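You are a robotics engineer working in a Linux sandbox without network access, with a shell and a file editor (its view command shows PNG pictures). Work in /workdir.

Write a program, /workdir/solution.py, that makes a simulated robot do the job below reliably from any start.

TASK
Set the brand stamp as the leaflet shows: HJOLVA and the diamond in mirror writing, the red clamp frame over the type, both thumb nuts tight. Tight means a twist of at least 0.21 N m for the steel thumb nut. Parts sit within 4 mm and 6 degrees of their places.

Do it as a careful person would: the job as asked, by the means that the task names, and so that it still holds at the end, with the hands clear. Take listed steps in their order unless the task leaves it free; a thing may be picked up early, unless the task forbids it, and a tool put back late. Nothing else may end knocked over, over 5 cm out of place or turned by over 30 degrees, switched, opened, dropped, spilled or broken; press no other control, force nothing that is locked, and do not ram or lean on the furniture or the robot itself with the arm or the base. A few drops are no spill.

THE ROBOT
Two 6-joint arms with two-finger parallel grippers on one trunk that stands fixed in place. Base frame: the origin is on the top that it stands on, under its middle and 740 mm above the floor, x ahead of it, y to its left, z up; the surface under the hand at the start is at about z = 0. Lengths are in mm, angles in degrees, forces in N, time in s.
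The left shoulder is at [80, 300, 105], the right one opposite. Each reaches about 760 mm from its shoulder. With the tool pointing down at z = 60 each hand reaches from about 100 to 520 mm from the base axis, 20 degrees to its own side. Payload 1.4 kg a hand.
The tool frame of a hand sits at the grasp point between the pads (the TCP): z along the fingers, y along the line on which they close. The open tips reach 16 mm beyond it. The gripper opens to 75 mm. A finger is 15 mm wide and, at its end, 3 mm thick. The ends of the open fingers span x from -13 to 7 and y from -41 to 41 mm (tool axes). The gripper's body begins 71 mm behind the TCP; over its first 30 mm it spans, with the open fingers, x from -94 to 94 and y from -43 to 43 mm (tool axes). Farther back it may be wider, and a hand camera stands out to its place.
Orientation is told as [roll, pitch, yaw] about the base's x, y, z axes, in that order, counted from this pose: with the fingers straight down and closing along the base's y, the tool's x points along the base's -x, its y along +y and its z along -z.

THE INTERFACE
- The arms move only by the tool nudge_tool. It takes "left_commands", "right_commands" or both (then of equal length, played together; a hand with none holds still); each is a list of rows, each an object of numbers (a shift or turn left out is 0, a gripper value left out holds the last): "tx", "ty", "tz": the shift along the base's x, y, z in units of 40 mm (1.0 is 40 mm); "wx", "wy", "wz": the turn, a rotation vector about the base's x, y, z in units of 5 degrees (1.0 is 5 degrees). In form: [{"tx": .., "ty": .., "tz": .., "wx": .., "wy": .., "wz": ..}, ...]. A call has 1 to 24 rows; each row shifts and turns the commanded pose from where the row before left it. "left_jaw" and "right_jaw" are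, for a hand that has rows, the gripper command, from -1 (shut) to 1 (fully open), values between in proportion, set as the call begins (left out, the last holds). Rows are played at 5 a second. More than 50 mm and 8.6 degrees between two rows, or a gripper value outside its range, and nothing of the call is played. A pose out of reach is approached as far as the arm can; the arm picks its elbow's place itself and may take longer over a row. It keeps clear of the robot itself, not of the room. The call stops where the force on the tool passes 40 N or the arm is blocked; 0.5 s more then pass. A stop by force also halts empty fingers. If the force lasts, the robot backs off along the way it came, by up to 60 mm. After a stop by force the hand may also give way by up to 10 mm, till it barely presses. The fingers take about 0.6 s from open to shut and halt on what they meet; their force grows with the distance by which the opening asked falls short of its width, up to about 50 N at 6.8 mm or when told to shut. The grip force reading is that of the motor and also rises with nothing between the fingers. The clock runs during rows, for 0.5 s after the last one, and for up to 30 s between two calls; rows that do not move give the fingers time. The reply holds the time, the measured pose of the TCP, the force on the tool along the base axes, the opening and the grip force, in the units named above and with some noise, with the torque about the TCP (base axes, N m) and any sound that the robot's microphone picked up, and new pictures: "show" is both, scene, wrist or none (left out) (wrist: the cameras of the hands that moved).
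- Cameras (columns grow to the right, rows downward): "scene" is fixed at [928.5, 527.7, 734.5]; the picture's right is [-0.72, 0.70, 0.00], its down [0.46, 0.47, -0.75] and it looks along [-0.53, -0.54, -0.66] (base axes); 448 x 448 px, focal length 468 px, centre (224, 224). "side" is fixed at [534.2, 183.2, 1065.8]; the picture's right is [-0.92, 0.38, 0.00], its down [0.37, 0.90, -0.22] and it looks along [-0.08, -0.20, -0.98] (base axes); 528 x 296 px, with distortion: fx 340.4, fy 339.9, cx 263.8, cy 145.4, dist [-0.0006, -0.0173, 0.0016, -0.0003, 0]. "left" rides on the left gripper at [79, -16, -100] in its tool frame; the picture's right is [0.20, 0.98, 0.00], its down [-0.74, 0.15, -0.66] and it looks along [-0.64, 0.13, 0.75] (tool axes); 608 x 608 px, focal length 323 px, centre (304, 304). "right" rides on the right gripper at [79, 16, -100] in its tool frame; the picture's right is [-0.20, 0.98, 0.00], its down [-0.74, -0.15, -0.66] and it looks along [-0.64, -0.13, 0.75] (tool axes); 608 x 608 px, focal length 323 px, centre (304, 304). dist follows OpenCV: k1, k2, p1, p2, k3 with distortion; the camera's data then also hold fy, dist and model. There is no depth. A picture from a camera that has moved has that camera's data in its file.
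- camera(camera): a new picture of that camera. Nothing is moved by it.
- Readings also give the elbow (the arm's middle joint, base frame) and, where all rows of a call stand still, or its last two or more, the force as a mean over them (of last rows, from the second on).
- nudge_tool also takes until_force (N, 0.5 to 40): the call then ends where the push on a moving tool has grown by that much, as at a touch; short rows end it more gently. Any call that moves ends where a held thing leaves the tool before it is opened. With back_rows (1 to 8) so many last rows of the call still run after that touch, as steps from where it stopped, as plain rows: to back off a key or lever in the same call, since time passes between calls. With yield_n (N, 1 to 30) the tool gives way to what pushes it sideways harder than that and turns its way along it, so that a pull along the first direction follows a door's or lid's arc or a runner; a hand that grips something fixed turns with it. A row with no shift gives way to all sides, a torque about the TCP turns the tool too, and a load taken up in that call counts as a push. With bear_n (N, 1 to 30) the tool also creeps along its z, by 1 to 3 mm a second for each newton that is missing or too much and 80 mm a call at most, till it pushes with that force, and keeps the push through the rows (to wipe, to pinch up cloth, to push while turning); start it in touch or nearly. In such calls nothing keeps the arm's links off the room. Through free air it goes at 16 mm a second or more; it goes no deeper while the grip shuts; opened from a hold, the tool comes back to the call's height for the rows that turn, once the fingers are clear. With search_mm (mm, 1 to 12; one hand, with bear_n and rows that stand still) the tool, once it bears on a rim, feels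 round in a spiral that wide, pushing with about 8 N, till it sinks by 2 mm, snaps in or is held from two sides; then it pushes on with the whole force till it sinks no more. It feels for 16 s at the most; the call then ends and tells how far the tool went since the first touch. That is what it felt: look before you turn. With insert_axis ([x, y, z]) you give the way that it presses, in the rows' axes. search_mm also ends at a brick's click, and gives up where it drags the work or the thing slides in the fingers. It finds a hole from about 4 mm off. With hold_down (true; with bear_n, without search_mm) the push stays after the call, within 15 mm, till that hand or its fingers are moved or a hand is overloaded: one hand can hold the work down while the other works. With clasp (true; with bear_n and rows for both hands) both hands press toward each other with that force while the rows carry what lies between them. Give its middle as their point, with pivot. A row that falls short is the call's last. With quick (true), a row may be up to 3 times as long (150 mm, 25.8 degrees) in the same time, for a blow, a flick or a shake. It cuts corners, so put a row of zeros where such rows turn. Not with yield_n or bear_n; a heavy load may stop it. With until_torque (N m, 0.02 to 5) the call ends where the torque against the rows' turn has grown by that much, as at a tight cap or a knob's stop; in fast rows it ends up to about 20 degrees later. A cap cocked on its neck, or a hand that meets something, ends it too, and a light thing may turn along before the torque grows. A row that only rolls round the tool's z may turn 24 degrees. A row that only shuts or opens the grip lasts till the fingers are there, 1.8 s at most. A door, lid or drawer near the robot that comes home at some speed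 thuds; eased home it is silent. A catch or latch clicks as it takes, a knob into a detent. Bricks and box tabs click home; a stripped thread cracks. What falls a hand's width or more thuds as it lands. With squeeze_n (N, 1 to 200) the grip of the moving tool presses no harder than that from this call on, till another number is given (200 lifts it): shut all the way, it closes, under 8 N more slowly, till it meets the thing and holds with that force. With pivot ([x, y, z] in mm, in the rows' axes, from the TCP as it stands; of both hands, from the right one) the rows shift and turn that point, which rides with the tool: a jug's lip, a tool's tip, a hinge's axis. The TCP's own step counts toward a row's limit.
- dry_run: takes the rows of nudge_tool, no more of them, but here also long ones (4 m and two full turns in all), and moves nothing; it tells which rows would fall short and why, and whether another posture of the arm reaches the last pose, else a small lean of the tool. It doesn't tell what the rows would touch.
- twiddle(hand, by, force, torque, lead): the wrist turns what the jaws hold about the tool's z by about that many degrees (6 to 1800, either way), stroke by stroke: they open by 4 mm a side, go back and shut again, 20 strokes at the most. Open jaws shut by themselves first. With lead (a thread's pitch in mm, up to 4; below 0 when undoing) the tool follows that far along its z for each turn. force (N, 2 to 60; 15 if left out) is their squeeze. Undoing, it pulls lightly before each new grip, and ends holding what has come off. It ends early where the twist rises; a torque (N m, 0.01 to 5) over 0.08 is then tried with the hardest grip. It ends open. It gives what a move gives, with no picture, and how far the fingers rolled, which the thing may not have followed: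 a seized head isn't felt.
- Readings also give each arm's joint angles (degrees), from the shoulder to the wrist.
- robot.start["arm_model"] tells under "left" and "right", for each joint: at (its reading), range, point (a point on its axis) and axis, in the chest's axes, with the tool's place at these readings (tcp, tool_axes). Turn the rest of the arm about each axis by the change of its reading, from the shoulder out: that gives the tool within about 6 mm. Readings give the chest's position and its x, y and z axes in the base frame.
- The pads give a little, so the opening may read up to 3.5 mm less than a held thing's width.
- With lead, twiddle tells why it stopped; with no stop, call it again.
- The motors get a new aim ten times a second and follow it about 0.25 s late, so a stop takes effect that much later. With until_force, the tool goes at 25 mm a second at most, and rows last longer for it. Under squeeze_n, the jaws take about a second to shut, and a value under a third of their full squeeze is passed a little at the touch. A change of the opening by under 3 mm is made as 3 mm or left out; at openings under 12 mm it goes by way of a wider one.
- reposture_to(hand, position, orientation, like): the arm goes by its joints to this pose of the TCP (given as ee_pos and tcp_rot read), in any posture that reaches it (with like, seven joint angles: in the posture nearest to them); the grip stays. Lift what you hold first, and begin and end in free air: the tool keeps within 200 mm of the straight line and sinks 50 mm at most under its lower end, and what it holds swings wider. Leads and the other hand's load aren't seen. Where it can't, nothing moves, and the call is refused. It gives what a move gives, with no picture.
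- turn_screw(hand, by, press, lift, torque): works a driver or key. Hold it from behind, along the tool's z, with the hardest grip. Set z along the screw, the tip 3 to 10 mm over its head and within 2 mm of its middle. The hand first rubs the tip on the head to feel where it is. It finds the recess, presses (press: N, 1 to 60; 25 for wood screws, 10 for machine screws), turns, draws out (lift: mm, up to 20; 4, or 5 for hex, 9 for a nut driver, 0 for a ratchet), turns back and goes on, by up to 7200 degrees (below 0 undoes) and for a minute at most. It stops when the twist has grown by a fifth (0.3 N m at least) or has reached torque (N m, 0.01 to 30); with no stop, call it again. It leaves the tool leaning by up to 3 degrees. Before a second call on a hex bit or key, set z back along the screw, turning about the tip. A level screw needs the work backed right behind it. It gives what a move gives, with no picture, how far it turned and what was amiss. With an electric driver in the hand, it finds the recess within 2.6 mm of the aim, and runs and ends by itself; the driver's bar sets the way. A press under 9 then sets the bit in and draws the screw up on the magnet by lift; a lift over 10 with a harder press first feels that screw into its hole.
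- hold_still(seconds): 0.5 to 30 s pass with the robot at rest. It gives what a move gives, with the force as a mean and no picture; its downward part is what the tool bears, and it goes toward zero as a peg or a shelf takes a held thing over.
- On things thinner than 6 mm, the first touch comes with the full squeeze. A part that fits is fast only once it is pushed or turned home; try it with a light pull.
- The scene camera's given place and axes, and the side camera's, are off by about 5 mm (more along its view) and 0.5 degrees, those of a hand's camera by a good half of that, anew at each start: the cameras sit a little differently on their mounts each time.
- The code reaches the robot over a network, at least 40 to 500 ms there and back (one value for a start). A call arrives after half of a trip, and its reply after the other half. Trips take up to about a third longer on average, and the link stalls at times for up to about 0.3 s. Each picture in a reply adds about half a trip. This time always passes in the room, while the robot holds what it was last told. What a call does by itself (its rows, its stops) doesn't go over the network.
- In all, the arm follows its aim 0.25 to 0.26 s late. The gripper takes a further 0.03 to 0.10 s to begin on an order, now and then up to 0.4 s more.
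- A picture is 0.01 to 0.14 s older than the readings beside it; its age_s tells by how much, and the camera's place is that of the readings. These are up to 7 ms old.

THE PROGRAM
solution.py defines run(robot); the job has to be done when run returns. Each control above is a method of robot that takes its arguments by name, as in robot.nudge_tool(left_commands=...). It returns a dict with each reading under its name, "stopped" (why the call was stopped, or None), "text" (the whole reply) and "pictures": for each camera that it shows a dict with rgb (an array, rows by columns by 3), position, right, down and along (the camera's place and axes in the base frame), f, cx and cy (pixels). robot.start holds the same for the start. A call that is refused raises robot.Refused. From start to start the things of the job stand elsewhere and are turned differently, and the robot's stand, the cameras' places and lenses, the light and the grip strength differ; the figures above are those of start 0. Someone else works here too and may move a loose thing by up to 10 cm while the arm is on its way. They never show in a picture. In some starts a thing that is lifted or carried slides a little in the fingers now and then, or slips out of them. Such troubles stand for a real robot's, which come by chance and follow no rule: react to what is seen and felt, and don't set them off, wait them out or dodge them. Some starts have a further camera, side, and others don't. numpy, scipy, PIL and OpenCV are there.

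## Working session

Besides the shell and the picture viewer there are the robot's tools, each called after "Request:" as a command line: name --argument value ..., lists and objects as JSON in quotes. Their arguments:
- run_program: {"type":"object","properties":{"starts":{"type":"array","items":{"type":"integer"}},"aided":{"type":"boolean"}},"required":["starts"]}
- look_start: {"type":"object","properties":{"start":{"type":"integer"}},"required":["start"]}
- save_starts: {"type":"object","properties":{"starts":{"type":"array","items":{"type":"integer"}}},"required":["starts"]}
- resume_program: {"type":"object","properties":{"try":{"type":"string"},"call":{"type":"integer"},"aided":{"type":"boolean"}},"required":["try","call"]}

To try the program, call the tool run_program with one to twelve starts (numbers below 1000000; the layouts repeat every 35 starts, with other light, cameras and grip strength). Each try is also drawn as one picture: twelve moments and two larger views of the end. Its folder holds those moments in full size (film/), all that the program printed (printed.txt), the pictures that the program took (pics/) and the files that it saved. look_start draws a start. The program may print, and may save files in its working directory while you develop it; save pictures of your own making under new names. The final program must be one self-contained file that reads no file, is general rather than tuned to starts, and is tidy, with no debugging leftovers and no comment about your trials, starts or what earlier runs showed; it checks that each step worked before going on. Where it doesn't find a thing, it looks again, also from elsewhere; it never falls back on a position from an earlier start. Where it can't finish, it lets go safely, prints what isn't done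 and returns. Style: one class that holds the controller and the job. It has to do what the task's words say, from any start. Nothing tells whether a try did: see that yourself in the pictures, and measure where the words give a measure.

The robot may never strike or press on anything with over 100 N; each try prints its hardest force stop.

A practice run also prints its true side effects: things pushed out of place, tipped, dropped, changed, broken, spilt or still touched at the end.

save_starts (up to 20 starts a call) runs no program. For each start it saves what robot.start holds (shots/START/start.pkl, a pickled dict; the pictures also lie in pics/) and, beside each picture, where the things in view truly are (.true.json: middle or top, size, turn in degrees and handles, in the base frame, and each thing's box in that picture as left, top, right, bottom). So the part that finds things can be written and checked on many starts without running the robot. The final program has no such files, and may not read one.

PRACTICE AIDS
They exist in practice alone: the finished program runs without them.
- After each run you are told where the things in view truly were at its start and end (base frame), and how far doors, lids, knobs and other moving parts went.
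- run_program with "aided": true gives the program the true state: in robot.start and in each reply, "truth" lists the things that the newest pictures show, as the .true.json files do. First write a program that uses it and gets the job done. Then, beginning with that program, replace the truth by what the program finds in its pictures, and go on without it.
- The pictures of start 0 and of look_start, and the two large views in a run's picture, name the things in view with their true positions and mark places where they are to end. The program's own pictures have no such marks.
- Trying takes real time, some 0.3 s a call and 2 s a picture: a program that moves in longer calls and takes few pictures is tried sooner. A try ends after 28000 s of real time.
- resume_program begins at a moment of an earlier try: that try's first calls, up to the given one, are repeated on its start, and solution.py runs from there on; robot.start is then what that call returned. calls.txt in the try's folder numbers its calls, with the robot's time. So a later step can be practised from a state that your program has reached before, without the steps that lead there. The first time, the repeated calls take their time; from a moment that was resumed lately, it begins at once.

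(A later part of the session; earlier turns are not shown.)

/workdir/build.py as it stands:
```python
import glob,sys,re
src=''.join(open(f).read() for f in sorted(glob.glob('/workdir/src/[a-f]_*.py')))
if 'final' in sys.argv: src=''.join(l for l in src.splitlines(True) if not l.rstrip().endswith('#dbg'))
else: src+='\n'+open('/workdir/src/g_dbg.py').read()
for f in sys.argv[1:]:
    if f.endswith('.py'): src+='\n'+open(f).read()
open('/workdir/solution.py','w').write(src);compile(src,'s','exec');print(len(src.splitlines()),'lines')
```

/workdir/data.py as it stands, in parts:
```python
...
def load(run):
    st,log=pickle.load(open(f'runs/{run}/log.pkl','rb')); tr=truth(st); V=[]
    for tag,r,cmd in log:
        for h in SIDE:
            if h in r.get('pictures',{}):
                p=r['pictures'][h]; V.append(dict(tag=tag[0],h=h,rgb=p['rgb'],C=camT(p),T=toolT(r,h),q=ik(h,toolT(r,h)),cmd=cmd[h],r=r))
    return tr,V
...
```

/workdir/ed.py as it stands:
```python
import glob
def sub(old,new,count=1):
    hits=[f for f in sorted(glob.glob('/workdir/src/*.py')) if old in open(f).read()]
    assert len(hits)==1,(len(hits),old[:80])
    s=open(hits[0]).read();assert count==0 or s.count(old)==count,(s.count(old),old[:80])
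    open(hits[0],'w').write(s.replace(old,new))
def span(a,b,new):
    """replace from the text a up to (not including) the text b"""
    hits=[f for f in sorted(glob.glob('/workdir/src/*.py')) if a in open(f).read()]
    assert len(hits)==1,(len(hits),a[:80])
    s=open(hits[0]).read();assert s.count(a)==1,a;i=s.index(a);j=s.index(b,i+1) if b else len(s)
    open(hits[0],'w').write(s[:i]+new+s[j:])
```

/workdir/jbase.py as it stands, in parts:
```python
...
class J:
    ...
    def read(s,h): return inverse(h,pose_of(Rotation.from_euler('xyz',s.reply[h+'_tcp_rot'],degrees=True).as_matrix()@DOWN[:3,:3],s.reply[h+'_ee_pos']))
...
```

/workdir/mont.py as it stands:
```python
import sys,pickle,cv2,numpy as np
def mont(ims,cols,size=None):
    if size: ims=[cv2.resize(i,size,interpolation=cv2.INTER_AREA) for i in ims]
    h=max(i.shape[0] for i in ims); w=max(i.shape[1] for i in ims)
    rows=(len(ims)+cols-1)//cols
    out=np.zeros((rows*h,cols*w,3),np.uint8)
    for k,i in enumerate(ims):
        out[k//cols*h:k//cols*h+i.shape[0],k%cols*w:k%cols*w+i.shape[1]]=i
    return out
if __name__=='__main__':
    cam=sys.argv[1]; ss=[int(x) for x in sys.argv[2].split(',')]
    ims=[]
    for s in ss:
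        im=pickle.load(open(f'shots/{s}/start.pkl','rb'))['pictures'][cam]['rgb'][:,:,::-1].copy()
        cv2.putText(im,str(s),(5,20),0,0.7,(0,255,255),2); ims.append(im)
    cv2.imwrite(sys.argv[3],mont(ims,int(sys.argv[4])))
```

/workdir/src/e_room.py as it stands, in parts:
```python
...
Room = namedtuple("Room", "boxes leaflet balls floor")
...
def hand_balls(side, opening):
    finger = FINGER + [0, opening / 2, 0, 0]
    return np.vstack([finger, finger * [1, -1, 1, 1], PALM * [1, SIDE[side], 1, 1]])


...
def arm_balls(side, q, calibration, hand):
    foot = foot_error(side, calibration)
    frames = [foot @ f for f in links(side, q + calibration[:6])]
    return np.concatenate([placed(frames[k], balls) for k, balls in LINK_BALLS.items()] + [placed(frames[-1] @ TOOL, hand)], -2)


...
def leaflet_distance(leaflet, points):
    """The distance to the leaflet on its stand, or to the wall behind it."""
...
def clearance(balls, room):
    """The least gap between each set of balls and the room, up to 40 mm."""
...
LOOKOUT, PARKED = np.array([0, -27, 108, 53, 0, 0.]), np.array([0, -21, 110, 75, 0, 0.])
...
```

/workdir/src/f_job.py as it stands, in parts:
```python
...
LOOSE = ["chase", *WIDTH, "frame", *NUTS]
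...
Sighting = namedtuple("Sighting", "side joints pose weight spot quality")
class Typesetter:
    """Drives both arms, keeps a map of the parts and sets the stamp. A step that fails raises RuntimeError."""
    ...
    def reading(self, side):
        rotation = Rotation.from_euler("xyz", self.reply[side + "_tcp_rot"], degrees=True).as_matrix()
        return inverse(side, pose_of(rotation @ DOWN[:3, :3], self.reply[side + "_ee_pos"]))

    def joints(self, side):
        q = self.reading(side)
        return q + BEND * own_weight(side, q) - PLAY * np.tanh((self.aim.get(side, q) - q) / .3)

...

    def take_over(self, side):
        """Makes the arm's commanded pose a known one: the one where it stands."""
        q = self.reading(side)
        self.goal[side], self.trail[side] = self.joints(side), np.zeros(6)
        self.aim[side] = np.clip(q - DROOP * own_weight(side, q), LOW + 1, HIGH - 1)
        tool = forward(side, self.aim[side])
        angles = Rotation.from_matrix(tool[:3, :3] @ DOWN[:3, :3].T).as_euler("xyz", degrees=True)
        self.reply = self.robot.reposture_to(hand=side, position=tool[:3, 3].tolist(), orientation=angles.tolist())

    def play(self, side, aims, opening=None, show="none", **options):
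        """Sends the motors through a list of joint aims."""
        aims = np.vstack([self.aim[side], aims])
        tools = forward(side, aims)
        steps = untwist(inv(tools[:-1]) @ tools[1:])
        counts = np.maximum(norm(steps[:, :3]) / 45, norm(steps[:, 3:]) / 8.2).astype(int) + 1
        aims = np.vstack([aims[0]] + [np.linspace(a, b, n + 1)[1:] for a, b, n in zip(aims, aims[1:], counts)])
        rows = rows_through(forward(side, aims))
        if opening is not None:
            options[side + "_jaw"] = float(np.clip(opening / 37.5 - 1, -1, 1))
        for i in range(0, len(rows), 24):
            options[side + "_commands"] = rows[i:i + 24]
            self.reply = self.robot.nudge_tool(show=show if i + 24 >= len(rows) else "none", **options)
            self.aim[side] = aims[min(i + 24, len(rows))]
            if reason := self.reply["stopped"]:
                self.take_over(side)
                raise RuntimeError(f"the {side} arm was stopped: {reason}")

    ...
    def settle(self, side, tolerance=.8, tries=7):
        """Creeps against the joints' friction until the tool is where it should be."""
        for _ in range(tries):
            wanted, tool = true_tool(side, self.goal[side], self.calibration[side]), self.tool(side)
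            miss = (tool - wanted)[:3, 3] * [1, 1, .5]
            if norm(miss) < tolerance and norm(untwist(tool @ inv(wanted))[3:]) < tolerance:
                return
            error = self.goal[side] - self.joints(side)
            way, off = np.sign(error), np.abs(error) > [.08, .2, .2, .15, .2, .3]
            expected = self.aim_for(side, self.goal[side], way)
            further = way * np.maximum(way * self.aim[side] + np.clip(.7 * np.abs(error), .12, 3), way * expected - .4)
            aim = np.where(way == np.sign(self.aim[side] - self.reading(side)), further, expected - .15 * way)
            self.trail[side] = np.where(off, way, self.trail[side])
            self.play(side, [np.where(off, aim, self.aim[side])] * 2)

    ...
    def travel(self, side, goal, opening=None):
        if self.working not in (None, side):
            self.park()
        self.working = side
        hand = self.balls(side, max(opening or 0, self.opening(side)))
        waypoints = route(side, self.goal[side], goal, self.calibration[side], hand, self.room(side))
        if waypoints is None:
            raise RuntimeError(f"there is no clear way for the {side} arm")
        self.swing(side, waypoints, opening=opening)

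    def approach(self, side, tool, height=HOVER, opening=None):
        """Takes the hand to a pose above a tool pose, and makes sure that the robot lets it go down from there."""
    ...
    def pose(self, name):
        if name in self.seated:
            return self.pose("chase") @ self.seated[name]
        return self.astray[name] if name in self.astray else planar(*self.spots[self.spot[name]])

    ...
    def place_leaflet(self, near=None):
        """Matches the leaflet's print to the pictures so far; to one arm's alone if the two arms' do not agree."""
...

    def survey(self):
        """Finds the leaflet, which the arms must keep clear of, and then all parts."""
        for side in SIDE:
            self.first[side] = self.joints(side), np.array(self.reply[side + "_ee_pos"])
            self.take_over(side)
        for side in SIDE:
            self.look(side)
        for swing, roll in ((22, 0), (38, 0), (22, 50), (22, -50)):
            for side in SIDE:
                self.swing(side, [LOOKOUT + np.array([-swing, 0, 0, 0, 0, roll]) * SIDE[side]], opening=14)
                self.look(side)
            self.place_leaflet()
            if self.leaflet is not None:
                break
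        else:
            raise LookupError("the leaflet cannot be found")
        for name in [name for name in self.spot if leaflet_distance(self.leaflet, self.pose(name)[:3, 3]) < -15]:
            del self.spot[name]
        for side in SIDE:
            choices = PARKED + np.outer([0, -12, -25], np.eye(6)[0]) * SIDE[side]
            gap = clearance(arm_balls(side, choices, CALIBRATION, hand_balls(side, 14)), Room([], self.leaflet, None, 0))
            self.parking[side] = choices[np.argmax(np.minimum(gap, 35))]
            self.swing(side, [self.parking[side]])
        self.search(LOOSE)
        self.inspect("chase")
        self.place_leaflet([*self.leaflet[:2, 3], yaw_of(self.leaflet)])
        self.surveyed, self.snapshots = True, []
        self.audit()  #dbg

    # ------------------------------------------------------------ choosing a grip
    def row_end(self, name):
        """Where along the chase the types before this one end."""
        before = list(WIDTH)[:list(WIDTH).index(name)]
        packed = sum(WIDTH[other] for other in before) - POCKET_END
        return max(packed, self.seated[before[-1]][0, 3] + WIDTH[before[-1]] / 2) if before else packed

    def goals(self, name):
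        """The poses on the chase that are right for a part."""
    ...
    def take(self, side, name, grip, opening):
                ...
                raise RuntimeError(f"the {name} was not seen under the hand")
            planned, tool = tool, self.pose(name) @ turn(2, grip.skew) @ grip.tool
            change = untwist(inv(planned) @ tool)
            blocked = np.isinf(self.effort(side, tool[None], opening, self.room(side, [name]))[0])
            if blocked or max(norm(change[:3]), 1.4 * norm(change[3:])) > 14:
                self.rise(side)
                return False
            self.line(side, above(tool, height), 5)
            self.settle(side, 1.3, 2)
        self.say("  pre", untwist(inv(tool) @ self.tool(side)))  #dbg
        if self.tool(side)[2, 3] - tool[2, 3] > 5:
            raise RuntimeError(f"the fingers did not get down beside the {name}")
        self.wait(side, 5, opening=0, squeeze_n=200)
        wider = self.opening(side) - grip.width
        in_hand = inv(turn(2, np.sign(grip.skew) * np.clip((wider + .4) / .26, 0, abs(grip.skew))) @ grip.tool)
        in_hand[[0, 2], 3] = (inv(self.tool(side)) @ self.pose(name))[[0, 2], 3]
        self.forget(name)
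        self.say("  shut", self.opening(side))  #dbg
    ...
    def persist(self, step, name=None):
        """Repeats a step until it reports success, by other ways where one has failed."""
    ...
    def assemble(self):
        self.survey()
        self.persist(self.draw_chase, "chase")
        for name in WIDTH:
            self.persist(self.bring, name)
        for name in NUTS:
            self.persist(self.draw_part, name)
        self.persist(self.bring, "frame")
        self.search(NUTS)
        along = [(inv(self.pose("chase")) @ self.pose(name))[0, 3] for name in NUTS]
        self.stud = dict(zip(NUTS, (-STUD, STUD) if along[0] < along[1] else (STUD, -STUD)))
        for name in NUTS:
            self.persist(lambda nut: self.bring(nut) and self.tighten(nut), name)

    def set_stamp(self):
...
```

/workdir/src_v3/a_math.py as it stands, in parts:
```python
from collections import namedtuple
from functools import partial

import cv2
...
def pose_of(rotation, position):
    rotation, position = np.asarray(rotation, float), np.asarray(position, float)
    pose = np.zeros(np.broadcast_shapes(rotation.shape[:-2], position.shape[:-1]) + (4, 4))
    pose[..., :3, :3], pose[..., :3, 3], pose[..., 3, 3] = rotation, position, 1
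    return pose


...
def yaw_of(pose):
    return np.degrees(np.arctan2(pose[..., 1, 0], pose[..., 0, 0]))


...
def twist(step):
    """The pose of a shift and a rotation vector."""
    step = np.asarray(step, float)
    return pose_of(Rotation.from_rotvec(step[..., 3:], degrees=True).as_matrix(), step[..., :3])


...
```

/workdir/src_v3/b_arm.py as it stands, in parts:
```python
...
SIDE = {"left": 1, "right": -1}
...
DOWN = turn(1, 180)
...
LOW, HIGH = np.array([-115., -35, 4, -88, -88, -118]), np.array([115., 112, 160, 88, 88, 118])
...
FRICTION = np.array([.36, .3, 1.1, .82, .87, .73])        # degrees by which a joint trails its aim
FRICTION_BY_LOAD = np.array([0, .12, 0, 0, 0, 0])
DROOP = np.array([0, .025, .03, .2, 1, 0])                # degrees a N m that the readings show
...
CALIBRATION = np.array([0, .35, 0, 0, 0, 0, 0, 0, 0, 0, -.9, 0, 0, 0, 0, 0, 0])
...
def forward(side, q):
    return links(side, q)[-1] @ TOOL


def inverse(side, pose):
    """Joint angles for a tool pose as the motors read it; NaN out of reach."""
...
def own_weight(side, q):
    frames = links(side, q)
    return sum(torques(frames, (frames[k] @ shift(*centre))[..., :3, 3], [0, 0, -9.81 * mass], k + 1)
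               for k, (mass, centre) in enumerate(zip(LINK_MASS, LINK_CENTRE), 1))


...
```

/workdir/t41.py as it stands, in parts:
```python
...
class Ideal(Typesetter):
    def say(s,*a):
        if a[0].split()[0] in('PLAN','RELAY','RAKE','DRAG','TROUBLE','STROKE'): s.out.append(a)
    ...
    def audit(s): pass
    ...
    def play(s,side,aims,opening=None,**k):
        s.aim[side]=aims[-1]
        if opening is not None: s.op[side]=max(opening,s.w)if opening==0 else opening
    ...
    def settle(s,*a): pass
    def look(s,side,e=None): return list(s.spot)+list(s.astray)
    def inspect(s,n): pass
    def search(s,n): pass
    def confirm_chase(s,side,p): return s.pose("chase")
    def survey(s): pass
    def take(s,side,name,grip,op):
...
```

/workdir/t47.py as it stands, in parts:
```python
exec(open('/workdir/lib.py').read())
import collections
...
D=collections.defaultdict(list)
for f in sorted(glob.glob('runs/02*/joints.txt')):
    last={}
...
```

View /workdir/v/a.png

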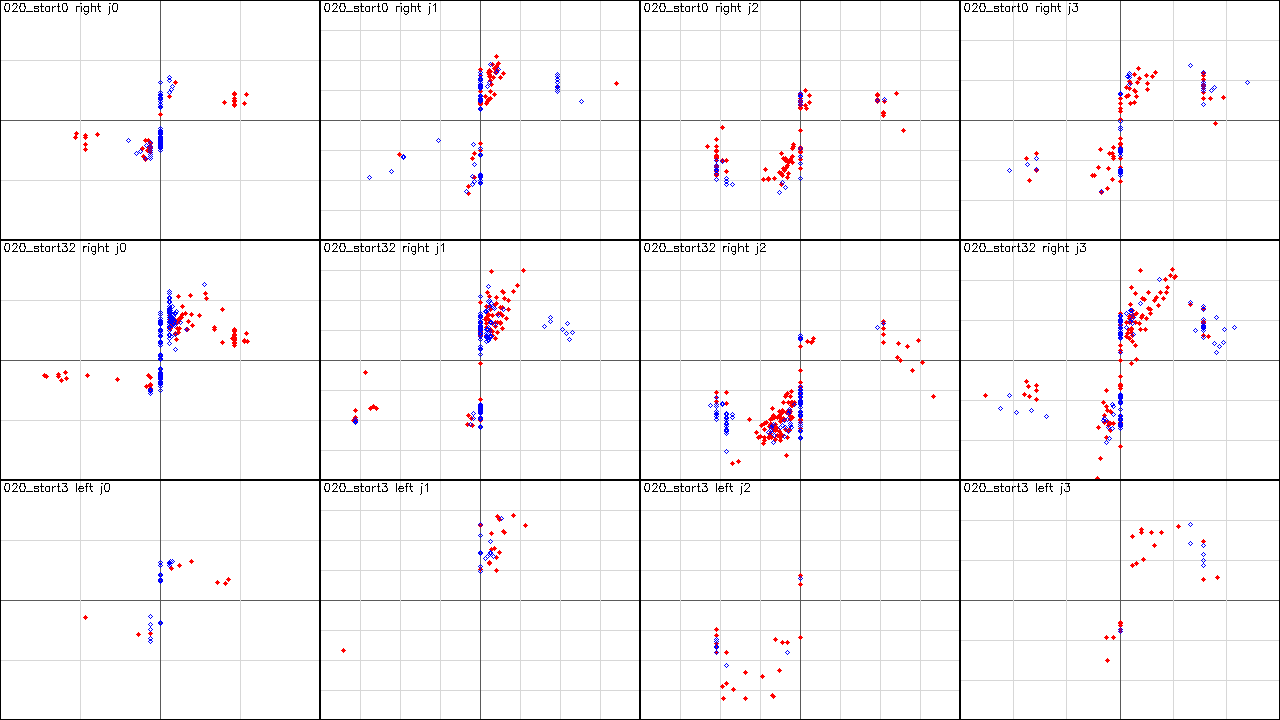

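```bash
cd /workdir && head -c 1200 runs/020_start32/calls.txt; echo; python3 - <<'E'
import pickle
d=pickle.load(open('/workdir/shots/0/start.pkl','rb'));print([k for k in d]);print(d['text'][:300])
import glob
f=glob.glob('/workdir/runs/*/dry.pkl');print(f)
for q,t in pickle.load(open(f[0],'rb'))[:4]: print(t)
E
cat > t49.py <<'E'
exec(open('/workdir/lib.py').read())
import collections
from scipy.optimize import least_squares
D=collections.defaultdict(list)
for f in sorted(glob.glob('runs/02*/joints.txt')):
    last={}
    for l in open(f):
        r=eval(l.replace('nan','np.nan'));side=r[3];aim,rd,goal,q=map(np.array,r[6:])
        if side in last and (r[1] in('line','swing') and forward(side,q)[2,3]>50 or r[0]=='settle' and forward(side,q)[2,3]>30): D[f[5:-11],side].append((aim,rd,(aim-last[side][0])*(np.abs(rd-last[side][1])>(.25 if r[0]=='settle' else 2)),r[2]))
        last[side]=aim,rd
for k,V in D.items():
  if len(V)<45: continue
  print(k)
  for i in range(0,len(V)-10,22):
    v=V[i:i+22]
    side=k[1];aim,rd,d,t=(np.array(c) for c in zip(*v));w=own_weight(side,rd);ok=np.abs(d)>.1;s=np.sign(d);T=forward(side,aim)
    def res(p):
        a=inverse(side,pose_of(twist(p[:6])[:3,:3]@T[:,:3,:3],T[:,:3,3]+p[:3]))
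        e=a-rd+DROOP*w-s*(FRICTION+FRICTION_BY_LOAD*np.abs(w))
        return np.nan_to_num(e)*ok
    f=least_squares(lambda p:np.r_[res(p).ravel(),.05*p],np.zeros(6),loss='soft_l1',f_scale=.3)
    m=lambda e:(np.abs(e).sum(0)/ok.sum(0)).round(2)
    print('  %5d'%t[0],f.x.round(1),m(res(0*f.x))[:4],m(res(f.x))[:4])
E
python3 t49.py
```

```text
1 0.8 s reposture_to
2 1.7 s reposture_to
3 2.6 s nudge_tool
4 4.0 s nudge_tool
5 7.8 s nudge_tool
6 8.7 s nudge_tool
7 12.3 s nudge_tool
8 13.2 s nudge_tool
9 18.5 s nudge_tool
10 20.8 s nudge_tool
11 24.7 s nudge_tool
12 25.6 s nudge_tool
13 29.9 s nudge_tool
14 30.8 s nudge_tool
15 35.8 s nudge_tool
16 36.7 s nudge_tool
17 42.3 s nudge_tool
18 43.2 s nudge_tool
19 47.7 s nudge_tool
20 48.6 s nudge_tool
21 53.5 s nudge_tool
22 56.0 s nudge_tool
23 56.9 s nudge_tool
24 60.8 s nudge_tool
25 61.7 s nudge_tool
26 67.0 s nudge_tool
27 68.0 s nudge_tool
28 73.3 s nudge_tool
29 77.4 s nudge_tool
30 78.3 s nudge_tool
31 83.7 s nudge_tool
32 84.6 s nudge_tool
33 90.7 s nudge_tool
34 91.6 s nudge_tool
35 97.6 s nudge_tool
36 100.7 s nudge_tool
37 101.6 s nudge_tool
38 106.0 s nudge_tool
39 106.9 s nudge_tool
40 114.3 s nudge_tool
41 117.6 s nudge_tool
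42 117.8 s dry_run
43 118.7 s nudge_tool
44 121.7 s nudge_tool
45 122.8 s nudge_tool
46 123.7 s nudge_tool
47 126.4 s nudge_tool
48 127.5 s nudge_tool
49 129.4 s nudge_tool
50 132.5 s nudge_tool
51 136.6 s nudge_tool
52 137.5 s nudge_tool
53 139.9 s nudge_tool
54 142.0 s nudge_tool
55 143.1 s nudge_tool
56 145.2 s nudge_tool
57 146.9 s nudge_
['stopped', 'text', 't', 'left_ee_pos', 'left_tcp_rot', 'left_ft_force', 'left_ft_torque', 'left_width', 'left_gripper_force', 'left_joint angles', 'left_elbow', 'right_ee_pos', 'right_tcp_rot', 'right_ft_force', 'right_ft_torque', 'right_width', 'right_gripper_force', 'right_joint angles', 'right_elbow', 'chest position', 'chest axes', 'pictures', 'arm_model']
t: 0.0
left_ee_pos: [397.9, 292.9, 113.4]
left_tcp_rot: [-0.9, 0.4, 0.4]
left_ft_force: [-0.3, -0.2, 0.0]
left_ft_torque: [0.01, 0.01, 0.02]
left_width: 75.0
left_gripper_force: 0.1
left_joint angles: [0.6, 25.0, 0.0, 76.6, 78.8, 89.1, 1.0]
left_elbow: [192.0, 299.0, 344.1]
right_ee_pos: [389.0, -21
['/workdir/runs/016_start12/dry.pkl']
every row is in reach
left hand would fall short: row 2 (row 2: the arm would meet the robot's body; short by 15.0 mm and 0.0 degrees; no clear posture reaches the last pose from here; it does with the tool turned by [-5.0, 14.0, -3.0] degrees about the base axes)
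every row is in reach
every row is in reach
('020_start0', 'left')
      7 [ 0.2  0.7 -1.3  0.3  0.1  0.1] [0.11 0.56 0.31 0.38] [0.11 0.54 0.3  0.34]
    336 [ 3.2  0.3 -1.2  0.2 -0.6 -0.2] [0.72 0.38 0.47 0.59] [0.53 0.4  0.42 0.38]
    547 [ 4.7  3.6 -3.2  0.3 -0.1  0.2] [0.48 1.36 1.59 0.94] [0.65 0.81 1.31 1.  ]
    771 [-1.7  1.9 -1.9  0.5  0.5 -0.3] [0.11 0.5  0.72 0.65] [0.13 0.56 0.63 0.45]
   1412 [ 1.3 -0.1 -0.6  0.1 -0.3 -0.1] [0.22 0.03 0.24 0.3 ] [0.14 0.06 0.21 0.06]
('020_start0', 'right')
     12 [-0.5  0.4 -0.3 -0.   0.1  0.2] [0.1  0.18 0.24 0.2 ] [0.12 0.16 0.23 0.19]
    174 [-0.7 -0.5 -2.4 -0.4  0.4 -0.1] [0.12 0.37 0.23 0.27] [0.11 0.2  0.2  0.24]
    298 [-0.2  0.2 -0.6 -0.  -0.  -0.2] [0.09 0.28 0.31 0.19] [0.07 0.28 0.28 0.21]
    473 [-0.2 -0.3 -0.5 -0.2  0.1  0. ] [0.09 0.24 0.28 0.28] [0.09 0.23 0.31 0.23]
    603 [-0.6 -0.1 -0.6 -0.1  0.2  0. ] [0.18 0.28 0.21 0.22] [0.17 0.27 0.21 0.18]
    845 [-1.4 -0.8 -2.1 -0.2  0.3  0.1] [0.08 0.24 0.42 0.26] [0.08 0.26 0.24 0.27]
    939 [-4.  -1.5 -6.  -0.6  1.2  0.1] [0.11 0.55 0.62 0.48] [0.11 0.42 0.4  0.32]
    999 [-1.7 -0.  -1.3 -0.1  0.5  0.1] [0.07 0.26 0.29 0.4 ] [0.08 0.27 0.27 0.24]
   1058 [-0.6  0.2  1.9 -0.  -0.2 -0. ] [0.12 0.39 0.41 0.24] [0.11 0.13 0.39 0.25]
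   1180 [-0.7 -0.2  0.4 -0.  -0.   0. ] [0.12 0.29 0.28 0.15] [0.16 0.18 0.26 0.16]
   1468 [-1.3  0.4  1.8  0.7  0.  -0.1] [0.05 0.65 0.4  0.23] [0.05 0.07 0.32 0.17]
('020_start3', 'left')
      8 [ 0.3  0.5  0.3 -0.1 -0.1  0.1] [0.17 0.34 0.37 0.31] [0.17 0.28 0.37 0.28]
    121 [-0.7  1.1  0.3  0.1 -0.  -0.1] [0.13 0.34 0.44 0.43] [0.1  0.27 0.32 0.38]
    216 [-0.8  2.1  1.2 -0.1 -0.3 -0.1] [0.25 0.79 1.32 0.77] [0.12 0.32 0.31 0.24]
    342 [-0.4 -0.6  0.1  0.1 -0.   0.1] [0.24 0.11 0.18 0.09] [0.2  0.1  0.18 0.08]
('020_start32', 'left')
      7 [-0.2 -0.9 -2.4  0.2  0.2 -0.2] [0.22 0.44 0.34 0.23] [0.19 0.31 0.24 0.19]
    389 [ 0.5  0.9 -3.4  0.5  0.3  0. ] [0.33 0.75 0.22 0.87] [0.27 0.56 0.31 0.74]
('020_start32', 'right')
     12 [ 0.1 -0.6 -0.8 -0.2  0.1 -0.1] [0.22 0.17 0.2  0.4 ] [0.19 0.17 0.23 0.35]
    160 [-1.5 -1.8 -1.6 -0.3  0.3 -0. ] [0.18 0.24 0.51 0.3 ] [0.19 0.27 0.29 0.29]
    236 [-3.3 -3.3 -3.5 -0.6  0.9  0.1] [0.17 0.26 0.69 0.45] [0.13 0.25 0.36 0.25]
    337 [-2.1 -3.6 -1.2 -0.3  0.2 -0. ] [0.13 0.5  0.89 0.4 ] [0.12 0.36 0.24 0.43]
    441 [-1.9 -3.7 -0.7 -0.2  0.2  0. ] [0.49 0.76 1.15 0.77] [0.15 0.3  0.41 0.57]
    644 [-3.5 -4.7 -1.6 -0.4  0.4 -0. ] [0.3  0.61 1.03 0.52] [0.16 0.26 0.28 0.4 ]
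    712 [-4.  -4.8 -3.2 -0.3  0.8 -0.2] [0.36 0.54 1.11 0.45] [0.18 0.3  0.28 0.32]
    790 [-2.9 -3.5 -1.9 -0.2  0.2 -0. ] [0.32 0.6  1.37 0.45] [0.1  0.32 0.23 0.33]
    979 [-3.  -3.8 -1.8 -0.3  0.4  0.2] [0.24 0.64 1.18 0.57] [0.16 0.26 0.28 0.4 ]
   1048 [-2.1 -4.1 -1.6 -0.1  0.3 -0.2] [0.24 0.63 0.98 0.26] [0.15 0.04 0.19 0.26]
   1099 [-1.1 -3.9  0.5  0.1 -0.2 -0.4] [0.36 0.96 0.95 0.23] [0.04 0.08 0.2  0.18]
   1250 [-1.  -1.2 -3.  -0.3  0.3 -0.1] [0.14 0.29 0.48 0.39] [0.13 0.29 0.3  0.33]
   1411 [ 0.4 -0.5 -0.1  0.2  0.  -0. ] [0.19 0.   0.19 0.37] [0.17 0.   0.19 0.36]
   1465 [-0.7 -0.7  1.5  0.2 -0.1 -0.1] [0.06  nan 0.36 0.25] [0.07  nan 0.09 0.2 ]
   1530 [-0.3  0.1 -0.5  0.4 -0.1  0.3] [0.15 0.27 0.62 0.67] [0.1  0.05 0.22 0.27]
   1576 [ 0.2  0.6 -0.8  0.1 -0.2  0.1] [0.11 0.24 0.6  0.64] [0.09 0.16 0.37 0.36]
   1754 [ 1.8  0.7 -0.4  0.2 -0.5  0.1] [0.06 0.1  0.39 0.75] [0.07 0.09 0.31 0.49]/workdir/t49.py:22: RuntimeWarning: invalid value encountered in divide
  m=lambda e:(np.abs(e).sum(0)/ok.sum(0)).round(2)
```

```bash
cd /workdir && export OMP_NUM_THREADS=1 OPENBLAS_NUM_THREADS=1; cat > p7.py <<'E'
from ed import *
span('''    def take_over(self, side):''','''    def play(self''','''    def set_aim(self, side, aim):
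        """Gives the motors their aim outright. Rows only shift it, and their small errors add up."""
        tool = forward(side, aim)
        angles = Rotation.from_matrix(tool[:3, :3] @ DOWN[:3, :3].T).as_euler("xyz", degrees=True)
        self.reply = self.robot.reposture_to(hand=side, position=tool[:3, 3].tolist(), orientation=angles.tolist(),
                                             like=list(self.reply[side + "_joint angles"]))
        self.aim[side] = aim

    def take_over(self, side):
        """Makes the pose where the arm stands its aim."""
        q = self.reading(side)
        self.goal[side], self.trail[side] = self.joints(side), np.zeros(6)
        self.aim[side] = np.clip(q - DROOP * own_weight(side, q), LOW + 1, HIGH - 1)
        with suppress(self.robot.Refused):
            self.set_aim(side, self.aim[side])

''')
sub("from collections import namedtuple\n","from collections import namedtuple\nfrom contextlib import suppress\n")
span('''    def set_aim(self, side, aim):''','''    def play(self''','''    def restate_aim(self, side):
        """Gives the motors their aim outright, as rows only shift it and their small errors add up."""
        tool = forward(side, self.aim[side])
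        angles = Rotation.from_matrix(tool[:3, :3] @ DOWN[:3, :3].T).as_euler("xyz", degrees=True)
        with suppress(self.robot.Refused):
            self.reply = self.robot.reposture_to(hand=side, position=tool[:3, 3].tolist(), orientation=angles.tolist(),
                                                 like=list(self.reply[side + "_joint angles"]))

    def take_over(self, side):
        """Makes the pose where the arm stands its aim."""
        q = self.reading(side)
        self.goal[side], self.trail[side] = self.joints(side), np.zeros(6)
        self.aim[side] = np.clip(q - DROOP * own_weight(side, q), LOW + 1, HIGH - 1)
        self.restate_aim(side)

''')
sub('''        self.swing(side, waypoints, opening=opening)
''','''        self.swing(side, waypoints, opening=opening)
        self.restate_aim(side)
''')
sub("self.play(side, [np.where(off, aim, self.aim[side])] * 2)","self.play(side, [np.where(off, aim, self.aim[side])] * 3)")
sub('''            self.settle(side, 1.3, 2)
        self.say("  pre"''','''            self.settle(side, 1.3, 3)
        self.say("  pre"''')
sub('''            self.settle(side, 1.3, 2)
            if resists:''','''            if count % 4 == 3:
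                self.restate_aim(side)
            self.settle(side, 1.5, 3)
            if resists:''')
span('''    def survey(self):''','''    # ------------------------------------------------------------ choosing a grip''','''    def look_round(self):
        """Finds the leaflet, which the arms must keep clear of, and parks them."""
        for side in SIDE:
            self.look(side)
        for swing, roll in ((22, 0), (38, 0), (22, 50), (22, -50)):
            for side in SIDE:
                self.swing(side, [LOOKOUT + np.array([-swing, 0, 0, 0, 0, roll]) * SIDE[side]], opening=14)
                self.look(side)
            self.place_leaflet()
            if self.leaflet is not None:
                break
        else:
            raise RuntimeError("the leaflet has not been found")
        for name in [name for name in self.spot if leaflet_distance(self.leaflet, self.pose(name)[:3, 3]) < -15]:
            del self.spot[name]
        for side in SIDE:
            choices = PARKED + np.outer([0, -12, -25], np.eye(6)[0]) * SIDE[side]
            gap = clearance(arm_balls(side, choices, CALIBRATION, hand_balls(side, 14)), Room([], self.leaflet, None, 0))
            self.parking[side] = choices[np.argmax(np.minimum(gap, 35))]
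            self.swing(side, [self.parking[side]])

    def survey(self, _):
        """Puts the leaflet and all parts on the map."""
        if len(self.parking) < len(SIDE):
            self.look_round()
        self.search(LOOSE)
        self.inspect("chase")
        self.place_leaflet([*self.leaflet[:2, 3], yaw_of(self.leaflet)])
        self.surveyed, self.snapshots = True, []
        self.audit()  #dbg
        return True

''')
sub('''        self.survey()
''','''        for side in SIDE:
            self.first[side] = self.joints(side), np.array(self.reply[side + "_ee_pos"])
            self.take_over(side)
        self.persist(self.survey, "survey")
''')
E
python3 p7.py && python3 build.py && sed -i 's/    def survey(s): pass/    def survey(s,_): return True\n    def restate_aim(s,side): pass\n    def take_over(s,side): pass/' t41.py && python3 t41.py "[5]" 2>&1 | cut -c1-330; cat > xr.py <<'E'
# development only: resume from a checkpoint that is embedded below
def run(robot):
    j=Typesetter(robot);j.__dict__.update(pickle.loads(__import__('base64').b64decode(CK)));j.sightings=[Sighting(*s) for s in j.sightings]
    j.survey=lambda _:True;first=dict(j.first);to=j.take_over
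    def once(side):
        j.first=dict(first)
        if side=='right': del j.take_over
    j.take_over=once
    j.set_stamp()
E
```

```text
2220 lines
The stamp is set.
5 d:l(7.3) A:r(8.5) V:l(5.3) L:l(8.7) O:l(5.3) J:r(11.1)> J:l(5.9) H:l(4.8) f:l(5.7) n1:l(3.4) [l10 176] n2:l(3.4) [r20 144] 6s
```

Request:
run_program --starts '[3,23,2,15,17,18]' --aided true

```text
start 3: the program ran to its end; ended at 1807 s after 865 calls; force stops 0; side effects: none; picture: runs/021_start3/film.png
truly, at the start (base frame, mm): stamp chase middle [659.0, 14.0, 20.0], turned 0.0 degrees; diamond type middle [438.0, -39.0, 18.0], turned -40.0 degrees; letter a type middle [359.0, -159.0, 18.0], turned 90.0 degrees; letter v type middle [565.0, -192.0, 18.0], turned 90.0 degrees; letter l type middle [189.0, -114.0, 18.0], turned -115.0 degrees; letter o type middle [522.0, -119.0, 18.0], turned -151.0 degrees; letter j type middle [152.0, -2.0, 18.0], turned 7.0 degrees; letter h type middle [477.0, -205.0, 18.0], turned 80.0 degrees; clamp frame middle [247.0, 93.0, 5.0], turned -170.0 degrees; steel thumb nut middle [474.0, 20.0, 6.0], turned 103.0 degrees; steel thumb nut middle [274.0, -27.0, 6.0], turned -165.0 degrees; leaflet middle [444.0, -352.0, 133.0], turned -177.0 degrees
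truly, at the end (base frame, mm): stamp chase middle [374.0, 123.0, 20.0], turned -22.0 degrees; diamond type middle [304.0, 152.0, 28.0], turned -22.0 degrees; letter a type middle [326.0, 143.0, 28.0], turned -22.0 degrees; letter v type middle [351.0, 133.0, 28.0], turned -22.0 degrees; letter l type middle [373.0, 124.0, 28.0], turned -22.0 degrees; letter o type middle [396.0, 114.0, 28.0], turned -22.0 degrees; letter j type middle [419.0, 105.0, 28.0], turned -22.0 degrees; letter h type middle [440.0, 97.0, 28.0], turned 158.0 degrees; clamp frame middle [374.0, 124.0, 23.0], turned 158.0 degrees; steel thumb nut middle [263.0, 168.0, 33.0], turned 123.0 degrees; steel thumb nut middle [485.0, 78.0, 33.0], turned -141.0 degrees; leaflet middle [444.0, -352.0, 133.0], turned -177.0 degrees; trial roll middle [-100.0, -390.0, 49.0], turned 140.0 degrees
Trying again: the left arm was stopped: stopped in row 12 (left hand): the held thing left the tool; the commanded pose is now the measured one.
Trying again: the right arm was stopped: stopped in row 10 (right hand): the held thing left the tool; the commanded pose is now the measured one.
Trying again: the left arm was stopped: stopped in row 4 (left hand): the held thing left the tool; the commanded pose is now the measured one.
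The stamp is set.

start 23: the program ran to its end; ended at 474 s after 272 calls; force stops 0; side effects: none; picture: runs/021_start23/film.png
truly, at the start (base frame, mm): stamp chase middle [470.0, -158.0, 20.0], turned -167.0 degrees; diamond type middle [337.0, -55.0, 18.0], turned 22.0 degrees; letter a type middle [525.0, 104.0, 18.0], turned -49.0 degrees; letter v type middle [711.0, 42.0, 18.0], turned 129.0 degrees; letter l type middle [203.0, -61.0, 18.0], turned 75.0 degrees; letter o type middle [489.0, -44.0, 18.0], turned 166.0 degrees; letter j type middle [208.0, 64.0, 18.0], turned -48.0 degrees; letter h type middle [377.0, 122.0, 18.0], turned 38.0 degrees; clamp frame middle [447.0, 25.0, 5.0], turned -180.0 degrees; steel thumb nut middle [701.0, -141.0, 6.0], turned -57.0 degrees; steel thumb nut middle [244.0, -149.0, 6.0], turned 168.0 degrees; leaflet middle [454.0, -353.0, 133.0], turned -177.0 degrees; trial roll middle [-100.0, -390.0, 49.0], turned 140.0 degrees
truly, at the end (base frame, mm): stamp chase middle [470.0, -158.0, 20.0], turned -167.0 degrees; diamond type middle [544.0, -141.0, 28.0], turned 13.0 degrees; letter a type middle [520.0, -147.0, 28.0], turned -168.0 degrees; letter v type middle [663.0, -57.0, 18.0], turned 151.0 degrees; letter l type middle [203.0, -61.0, 18.0], turned 75.0 degrees; letter o type middle [489.0, -44.0, 18.0], turned 166.0 degrees; letter j type middle [208.0, 64.0, 18.0], turned -48.0 degrees; letter h type middle [377.0, 122.0, 18.0], turned 38.0 degrees; clamp frame middle [263.0, 5.0, 5.0], turned -179.0 degrees; steel thumb nut middle [701.0, -141.0, 6.0], turned -57.0 degrees; steel thumb nut middle [244.0, -149.0, 6.0], turned 168.0 degrees; leaflet middle [454.0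, -353.0, 133.0], turned -177.0 degrees; trial roll middle [-100.0, -390.0, 49.0], turned 140.0 degrees
Trying again: the left arm was stopped: stopped in row 7 (left hand): the held thing left the tool; the commanded pose is now the measured one.
Trying again: the fingers cannot get at the V.
Trying again: the fingers cannot get at the V.
Trying again: the fingers cannot get at the V.
Trying again: the fingers cannot get at the V.
Trying again: the fingers cannot get at the V.
Trying again: the fingers cannot get at the V.
Trying again: the fingers cannot get at the V.
Trying again: the fingers cannot get at the V.
Trying again: the fingers cannot get at the V.
Trying again: the fingers cannot get at the V.
Trying again: the fingers cannot get at the V.
Trying again: the fingers cannot get at the V.
Trying again: the fingers cannot get at the V.
Trying again: the fingers cannot get at the V.
Trying again: the fingers cannot get at the V.
Trying again: the fingers cannot get at the V.
Trying again: the fingers cannot get at the V.
Trying again: the fingers cannot get at the V.
Trying again: the fingers cannot get at the V.
Trying again: the fingers cannot get at the V.
Trying again: the fingers cannot get at the V.
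Trying again: the fingers cannot get at the V.
Trying again: the fingers cannot get at the V.
Giving up: the V has failed too often.
Not done: the V is not set, the L is not set, the O is not set, the J is not set, the H is not set, the frame is not set, the nut 1 is not set, the nut 2 is not set.

start 2: the program ran to its end; ended at 1399 s after 729 calls; force stops 0; side effects: none; picture: runs/021_start2/film.png
truly, at the start (base frame, mm): stamp chase middle [394.0, 69.0, 20.0], turned -104.0 degrees; diamond type middle [522.0, -272.0, 18.0], turned -174.0 degrees; letter a type middle [396.0, -156.0, 18.0], turned 30.0 degrees; letter v type middle [308.0, 320.0, 18.0], turned -150.0 degrees; letter l type middle [270.0, -275.0, 18.0], turned -60.0 degrees; letter o type middle [514.0, 51.0, 18.0], turned 23.0 degrees; letter j type middle [161.0, 38.0, 18.0], turned -109.0 degrees; letter h type middle [374.0, 277.0, 18.0], turned 160.0 degrees; clamp frame middle [270.0, 1.0, 5.0], turned 91.0 degrees; steel thumb nut middle [416.0, 389.0, 6.0], turned 24.0 degrees; steel thumb nut middle [340.0, -169.0, 6.0], turned -106.0 degrees; leaflet middle [649.0, 109.0, 133.0], turned -90.0 degrees; trial roll middle [690.0, -500.0, 49.0], turned -130.0 degrees
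truly, at the end (base frame, mm): stamp chase middle [394.0, 69.0, 20.0], turned -104.0 degrees; diamond type middle [412.0, 143.0, 28.0], turned -104.0 degrees; letter a type middle [407.0, 120.0, 28.0], turned -104.0 degrees; letter v type middle [400.0, 93.0, 28.0], turned -104.0 degrees; letter l type middle [394.0, 70.0, 28.0], turned -104.0 degrees; letter o type middle [387.0, 46.0, 28.0], turned 76.0 degrees; letter j type middle [381.0, 23.0, 28.0], turned -105.0 degrees; letter h type middle [376.0, 1.0, 28.0], turned 75.0 degrees; clamp frame middle [393.0, 68.0, 23.0], turned 76.0 degrees; steel thumb nut middle [424.0, 185.0, 33.0], turned -16.0 degrees; steel thumb nut middle [364.0, -47.0, 33.0], turned -102.0 degrees; leaflet middle [649.0, 109.0, 133.0], turned -90.0 degrees
Trying again: the right arm was stopped: stopped in row 11 (right hand): the held thing left the tool; the commanded pose is now the measured one.
The stamp is set.

start 15: the program ran to its end; ended at 1221 s after 626 calls; force stops 0; side effects: none; picture: runs/021_start15/film.png
truly, at the start (base frame, mm): stamp chase middle [402.0, 132.0, 20.0], turned -139.0 degrees; diamond type middle [393.0, -150.0, 18.0], turned 107.0 degrees; letter a type middle [185.0, 207.0, 18.0], turned 53.0 degrees; letter v type middle [518.0, 394.0, 18.0], turned -41.0 degrees; letter l type middle [194.0, 76.0, 18.0], turned -125.0 degrees; letter o type middle [288.0, 205.0, 18.0], turned -74.0 degrees; letter j type middle [244.0, 19.0, 18.0], turned -49.0 degrees; letter h type middle [666.0, 320.0, 18.0], turned 54.0 degrees; clamp frame middle [423.0, 464.0, 5.0], turned -112.0 degrees; steel thumb nut middle [571.0, 156.0, 6.0], turned -14.0 degrees; steel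 thumb nut middle [295.0, -17.0, 6.0], turned 125.0 degrees; trial roll middle [276.0, -488.0, 49.0], turned -175.0 degrees; leaflet middle [634.0, -16.0, 133.0], turned -128.0 degrees
truly, at the end (base frame, mm): stamp chase middle [402.0, 132.0, 20.0], turned -139.0 degrees; diamond type middle [460.0, 182.0, 28.0], turned -139.0 degrees; letter a type middle [442.0, 166.0, 28.0], turned -139.0 degrees; letter v type middle [421.0, 148.0, 28.0], turned -139.0 degrees; letter l type middle [403.0, 133.0, 28.0], turned -139.0 degrees; letter o type middle [384.0, 116.0, 28.0], turned -139.0 degrees; letter j type middle [366.0, 100.0, 28.0], turned -139.0 degrees; letter h type middle [348.0, 85.0, 28.0], turned 41.0 degrees; clamp frame middle [402.0, 133.0, 23.0], turned -139.0 degrees; steel thumb nut middle [493.0, 211.0, 33.0], turned 1.0 degrees; steel thumb nut middle [312.0, 53.0, 33.0], turned 167.0 degrees; trial roll middle [276.0, -488.0, 49.0], turned -175.0 degrees
The stamp is set.

start 17: the program ran to its end; ended at 1424 s after 673 calls; force stops 0; side effects: none; picture: runs/021_start17/film.png
truly, at the start (base frame, mm): stamp chase middle [391.0, 23.0, 20.0], turned -86.0 degrees; diamond type middle [113.0, 0.0, 18.0], turned -107.0 degrees; letter a type middle [297.0, -324.0, 18.0], turned 159.0 degrees; letter v type middle [411.0, 305.0, 18.0], turned -108.0 degrees; letter l type middle [144.0, -244.0, 18.0], turned -93.0 degrees; letter o type middle [209.0, 193.0, 18.0], turned -109.0 degrees; letter j type middle [374.0, -295.0, 18.0], turned -141.0 degrees; letter h type middle [206.0, -7.0, 18.0], turned 158.0 degrees; clamp frame middle [279.0, 102.0, 5.0], turned -93.0 degrees; steel thumb nut middle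 [504.0, 207.0, 6.0], turned 77.0 degrees; steel thumb nut middle [490.0, 52.0, 6.0], turned 62.0 degrees; leaflet middle [649.0, -24.0, 133.0], turned -91.0 degrees; trial roll middle [690.0, -500.0, 49.0], turned -130.0 degrees
truly, at the end (base frame, mm): stamp chase middle [391.0, 23.0, 20.0], turned -86.0 degrees; diamond type middle [386.0, 99.0, 28.0], turned -86.0 degrees; letter a type middle [387.0, 76.0, 28.0], turned -86.0 degrees; letter v type middle [389.0, 48.0, 28.0], turned -86.0 degrees; letter l type middle [391.0, 24.0, 28.0], turned -86.0 degrees; letter o type middle [393.0, -1.0, 28.0], turned -86.0 degrees; letter j type middle [394.0, -24.0, 28.0], turned -86.0 degrees; letter h type middle [396.0, -47.0, 28.0], turned -86.0 degrees; clamp frame middle [391.0, 22.0, 23.0], turned -86.0 degrees; steel thumb nut middle [383.0, 143.0, 33.0], turned 41.0 degrees; steel thumb nut middle [399.0, -96.0, 33.0], turned 71.0 degrees
Trying again: the nut 2 was not seen under the hand.
The stamp is set.

start 18: the program ran to its end; ended at 730 s after 409 calls; force stops 0; side effects: none; picture: runs/021_start18/film.png
truly, at the start (base frame, mm): stamp chase middle [400.0, -69.0, 20.0], turned -177.0 degrees; diamond type middle [197.0, -14.0, 18.0], turned -97.0 degrees; letter a type middle [449.0, -167.0, 18.0], turned 19.0 degrees; letter v type middle [641.0, 20.0, 18.0], turned 111.0 degrees; letter l type middle [156.0, -72.0, 18.0], turned 61.0 degrees; letter o type middle [627.0, -172.0, 18.0], turned 38.0 degrees; letter j type middle [396.0, -224.0, 18.0], turned 73.0 degrees; letter h type middle [689.0, -93.0, 18.0], turned -18.0 degrees; clamp frame middle [348.0, 164.0, 5.0], turned -150.0 degrees; steel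 thumb nut middle [573.0, 103.0, 6.0], turned 3.0 degrees; steel thumb nut middle [350.0, -162.0, 6.0], turned 154.0 degrees; leaflet middle [396.0, -359.0, 133.0], turned 180.0 degrees
truly, at the end (base frame, mm): stamp chase middle [400.0, -69.0, 20.0], turned -177.0 degrees; diamond type middle [476.0, -66.0, 28.0], turned -177.0 degrees; letter a type middle [453.0, -67.0, 28.0], turned -177.0 degrees; letter v type middle [425.0, -68.0, 28.0], turned -177.0 degrees; letter l type middle [401.0, -69.0, 28.0], turned -177.0 degrees; letter o type middle [376.0, -70.0, 28.0], turned 3.0 degrees; letter j type middle [351.0, -72.0, 28.0], turned -178.0 degrees; letter h type middle [689.0, -93.0, 18.0], turned -18.0 degrees; clamp frame middle [348.0, 164.0, 5.0], turned -150.0 degrees; steel thumb nut middle [573.0, 103.0, 6.0], turned 3.0 degrees; steel thumb nut middle [350.0, -162.0, 6.0], turned 154.0 degrees; leaflet middle [396.0, -359.0, 133.0], turned 180.0 degrees; trial roll middle [-100.0, -390.0, 49.0], turned 140.0 degrees
Trying again: the fingers cannot get at the H.
Trying again: the fingers cannot get at the H.
Trying again: the fingers cannot get at the H.
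Trying again: the fingers cannot get at the H.
Trying again: the fingers cannot get at the H.
Trying again: the fingers cannot get at the H.
Trying again: the fingers cannot get at the H.
Trying again: the fingers cannot get at the H.
Trying again: the fingers cannot get at the H.
Trying again: the fingers cannot get at the H.
Trying again: the fingers cannot get at the H.
Trying again: the fingers cannot get at the H.
Trying again: the fingers cannot get at the H.
Trying again: the fingers cannot get at the H.
Trying again: the fingers cannot get at the H.
Trying again: the fingers cannot get at the H.
Trying again: the fingers cannot get at the H.
Trying again: the fingers cannot get at the H.
Trying again: the fingers cannot get at the H.
Trying again: the fingers cannot get at the H.
Trying again: the fingers cannot get at the H.
Trying again: the fingers cannot get at the H.
Trying again: the fingers cannot get at the H.
Trying again: the fingers cannot get at the H.
Trying again: the fingers cannot get at the H.
Giving up: the H has failed too often.
Not done: the H is not set, the frame is not set, the nut 1 is not set, the nut 2 is not set.
```

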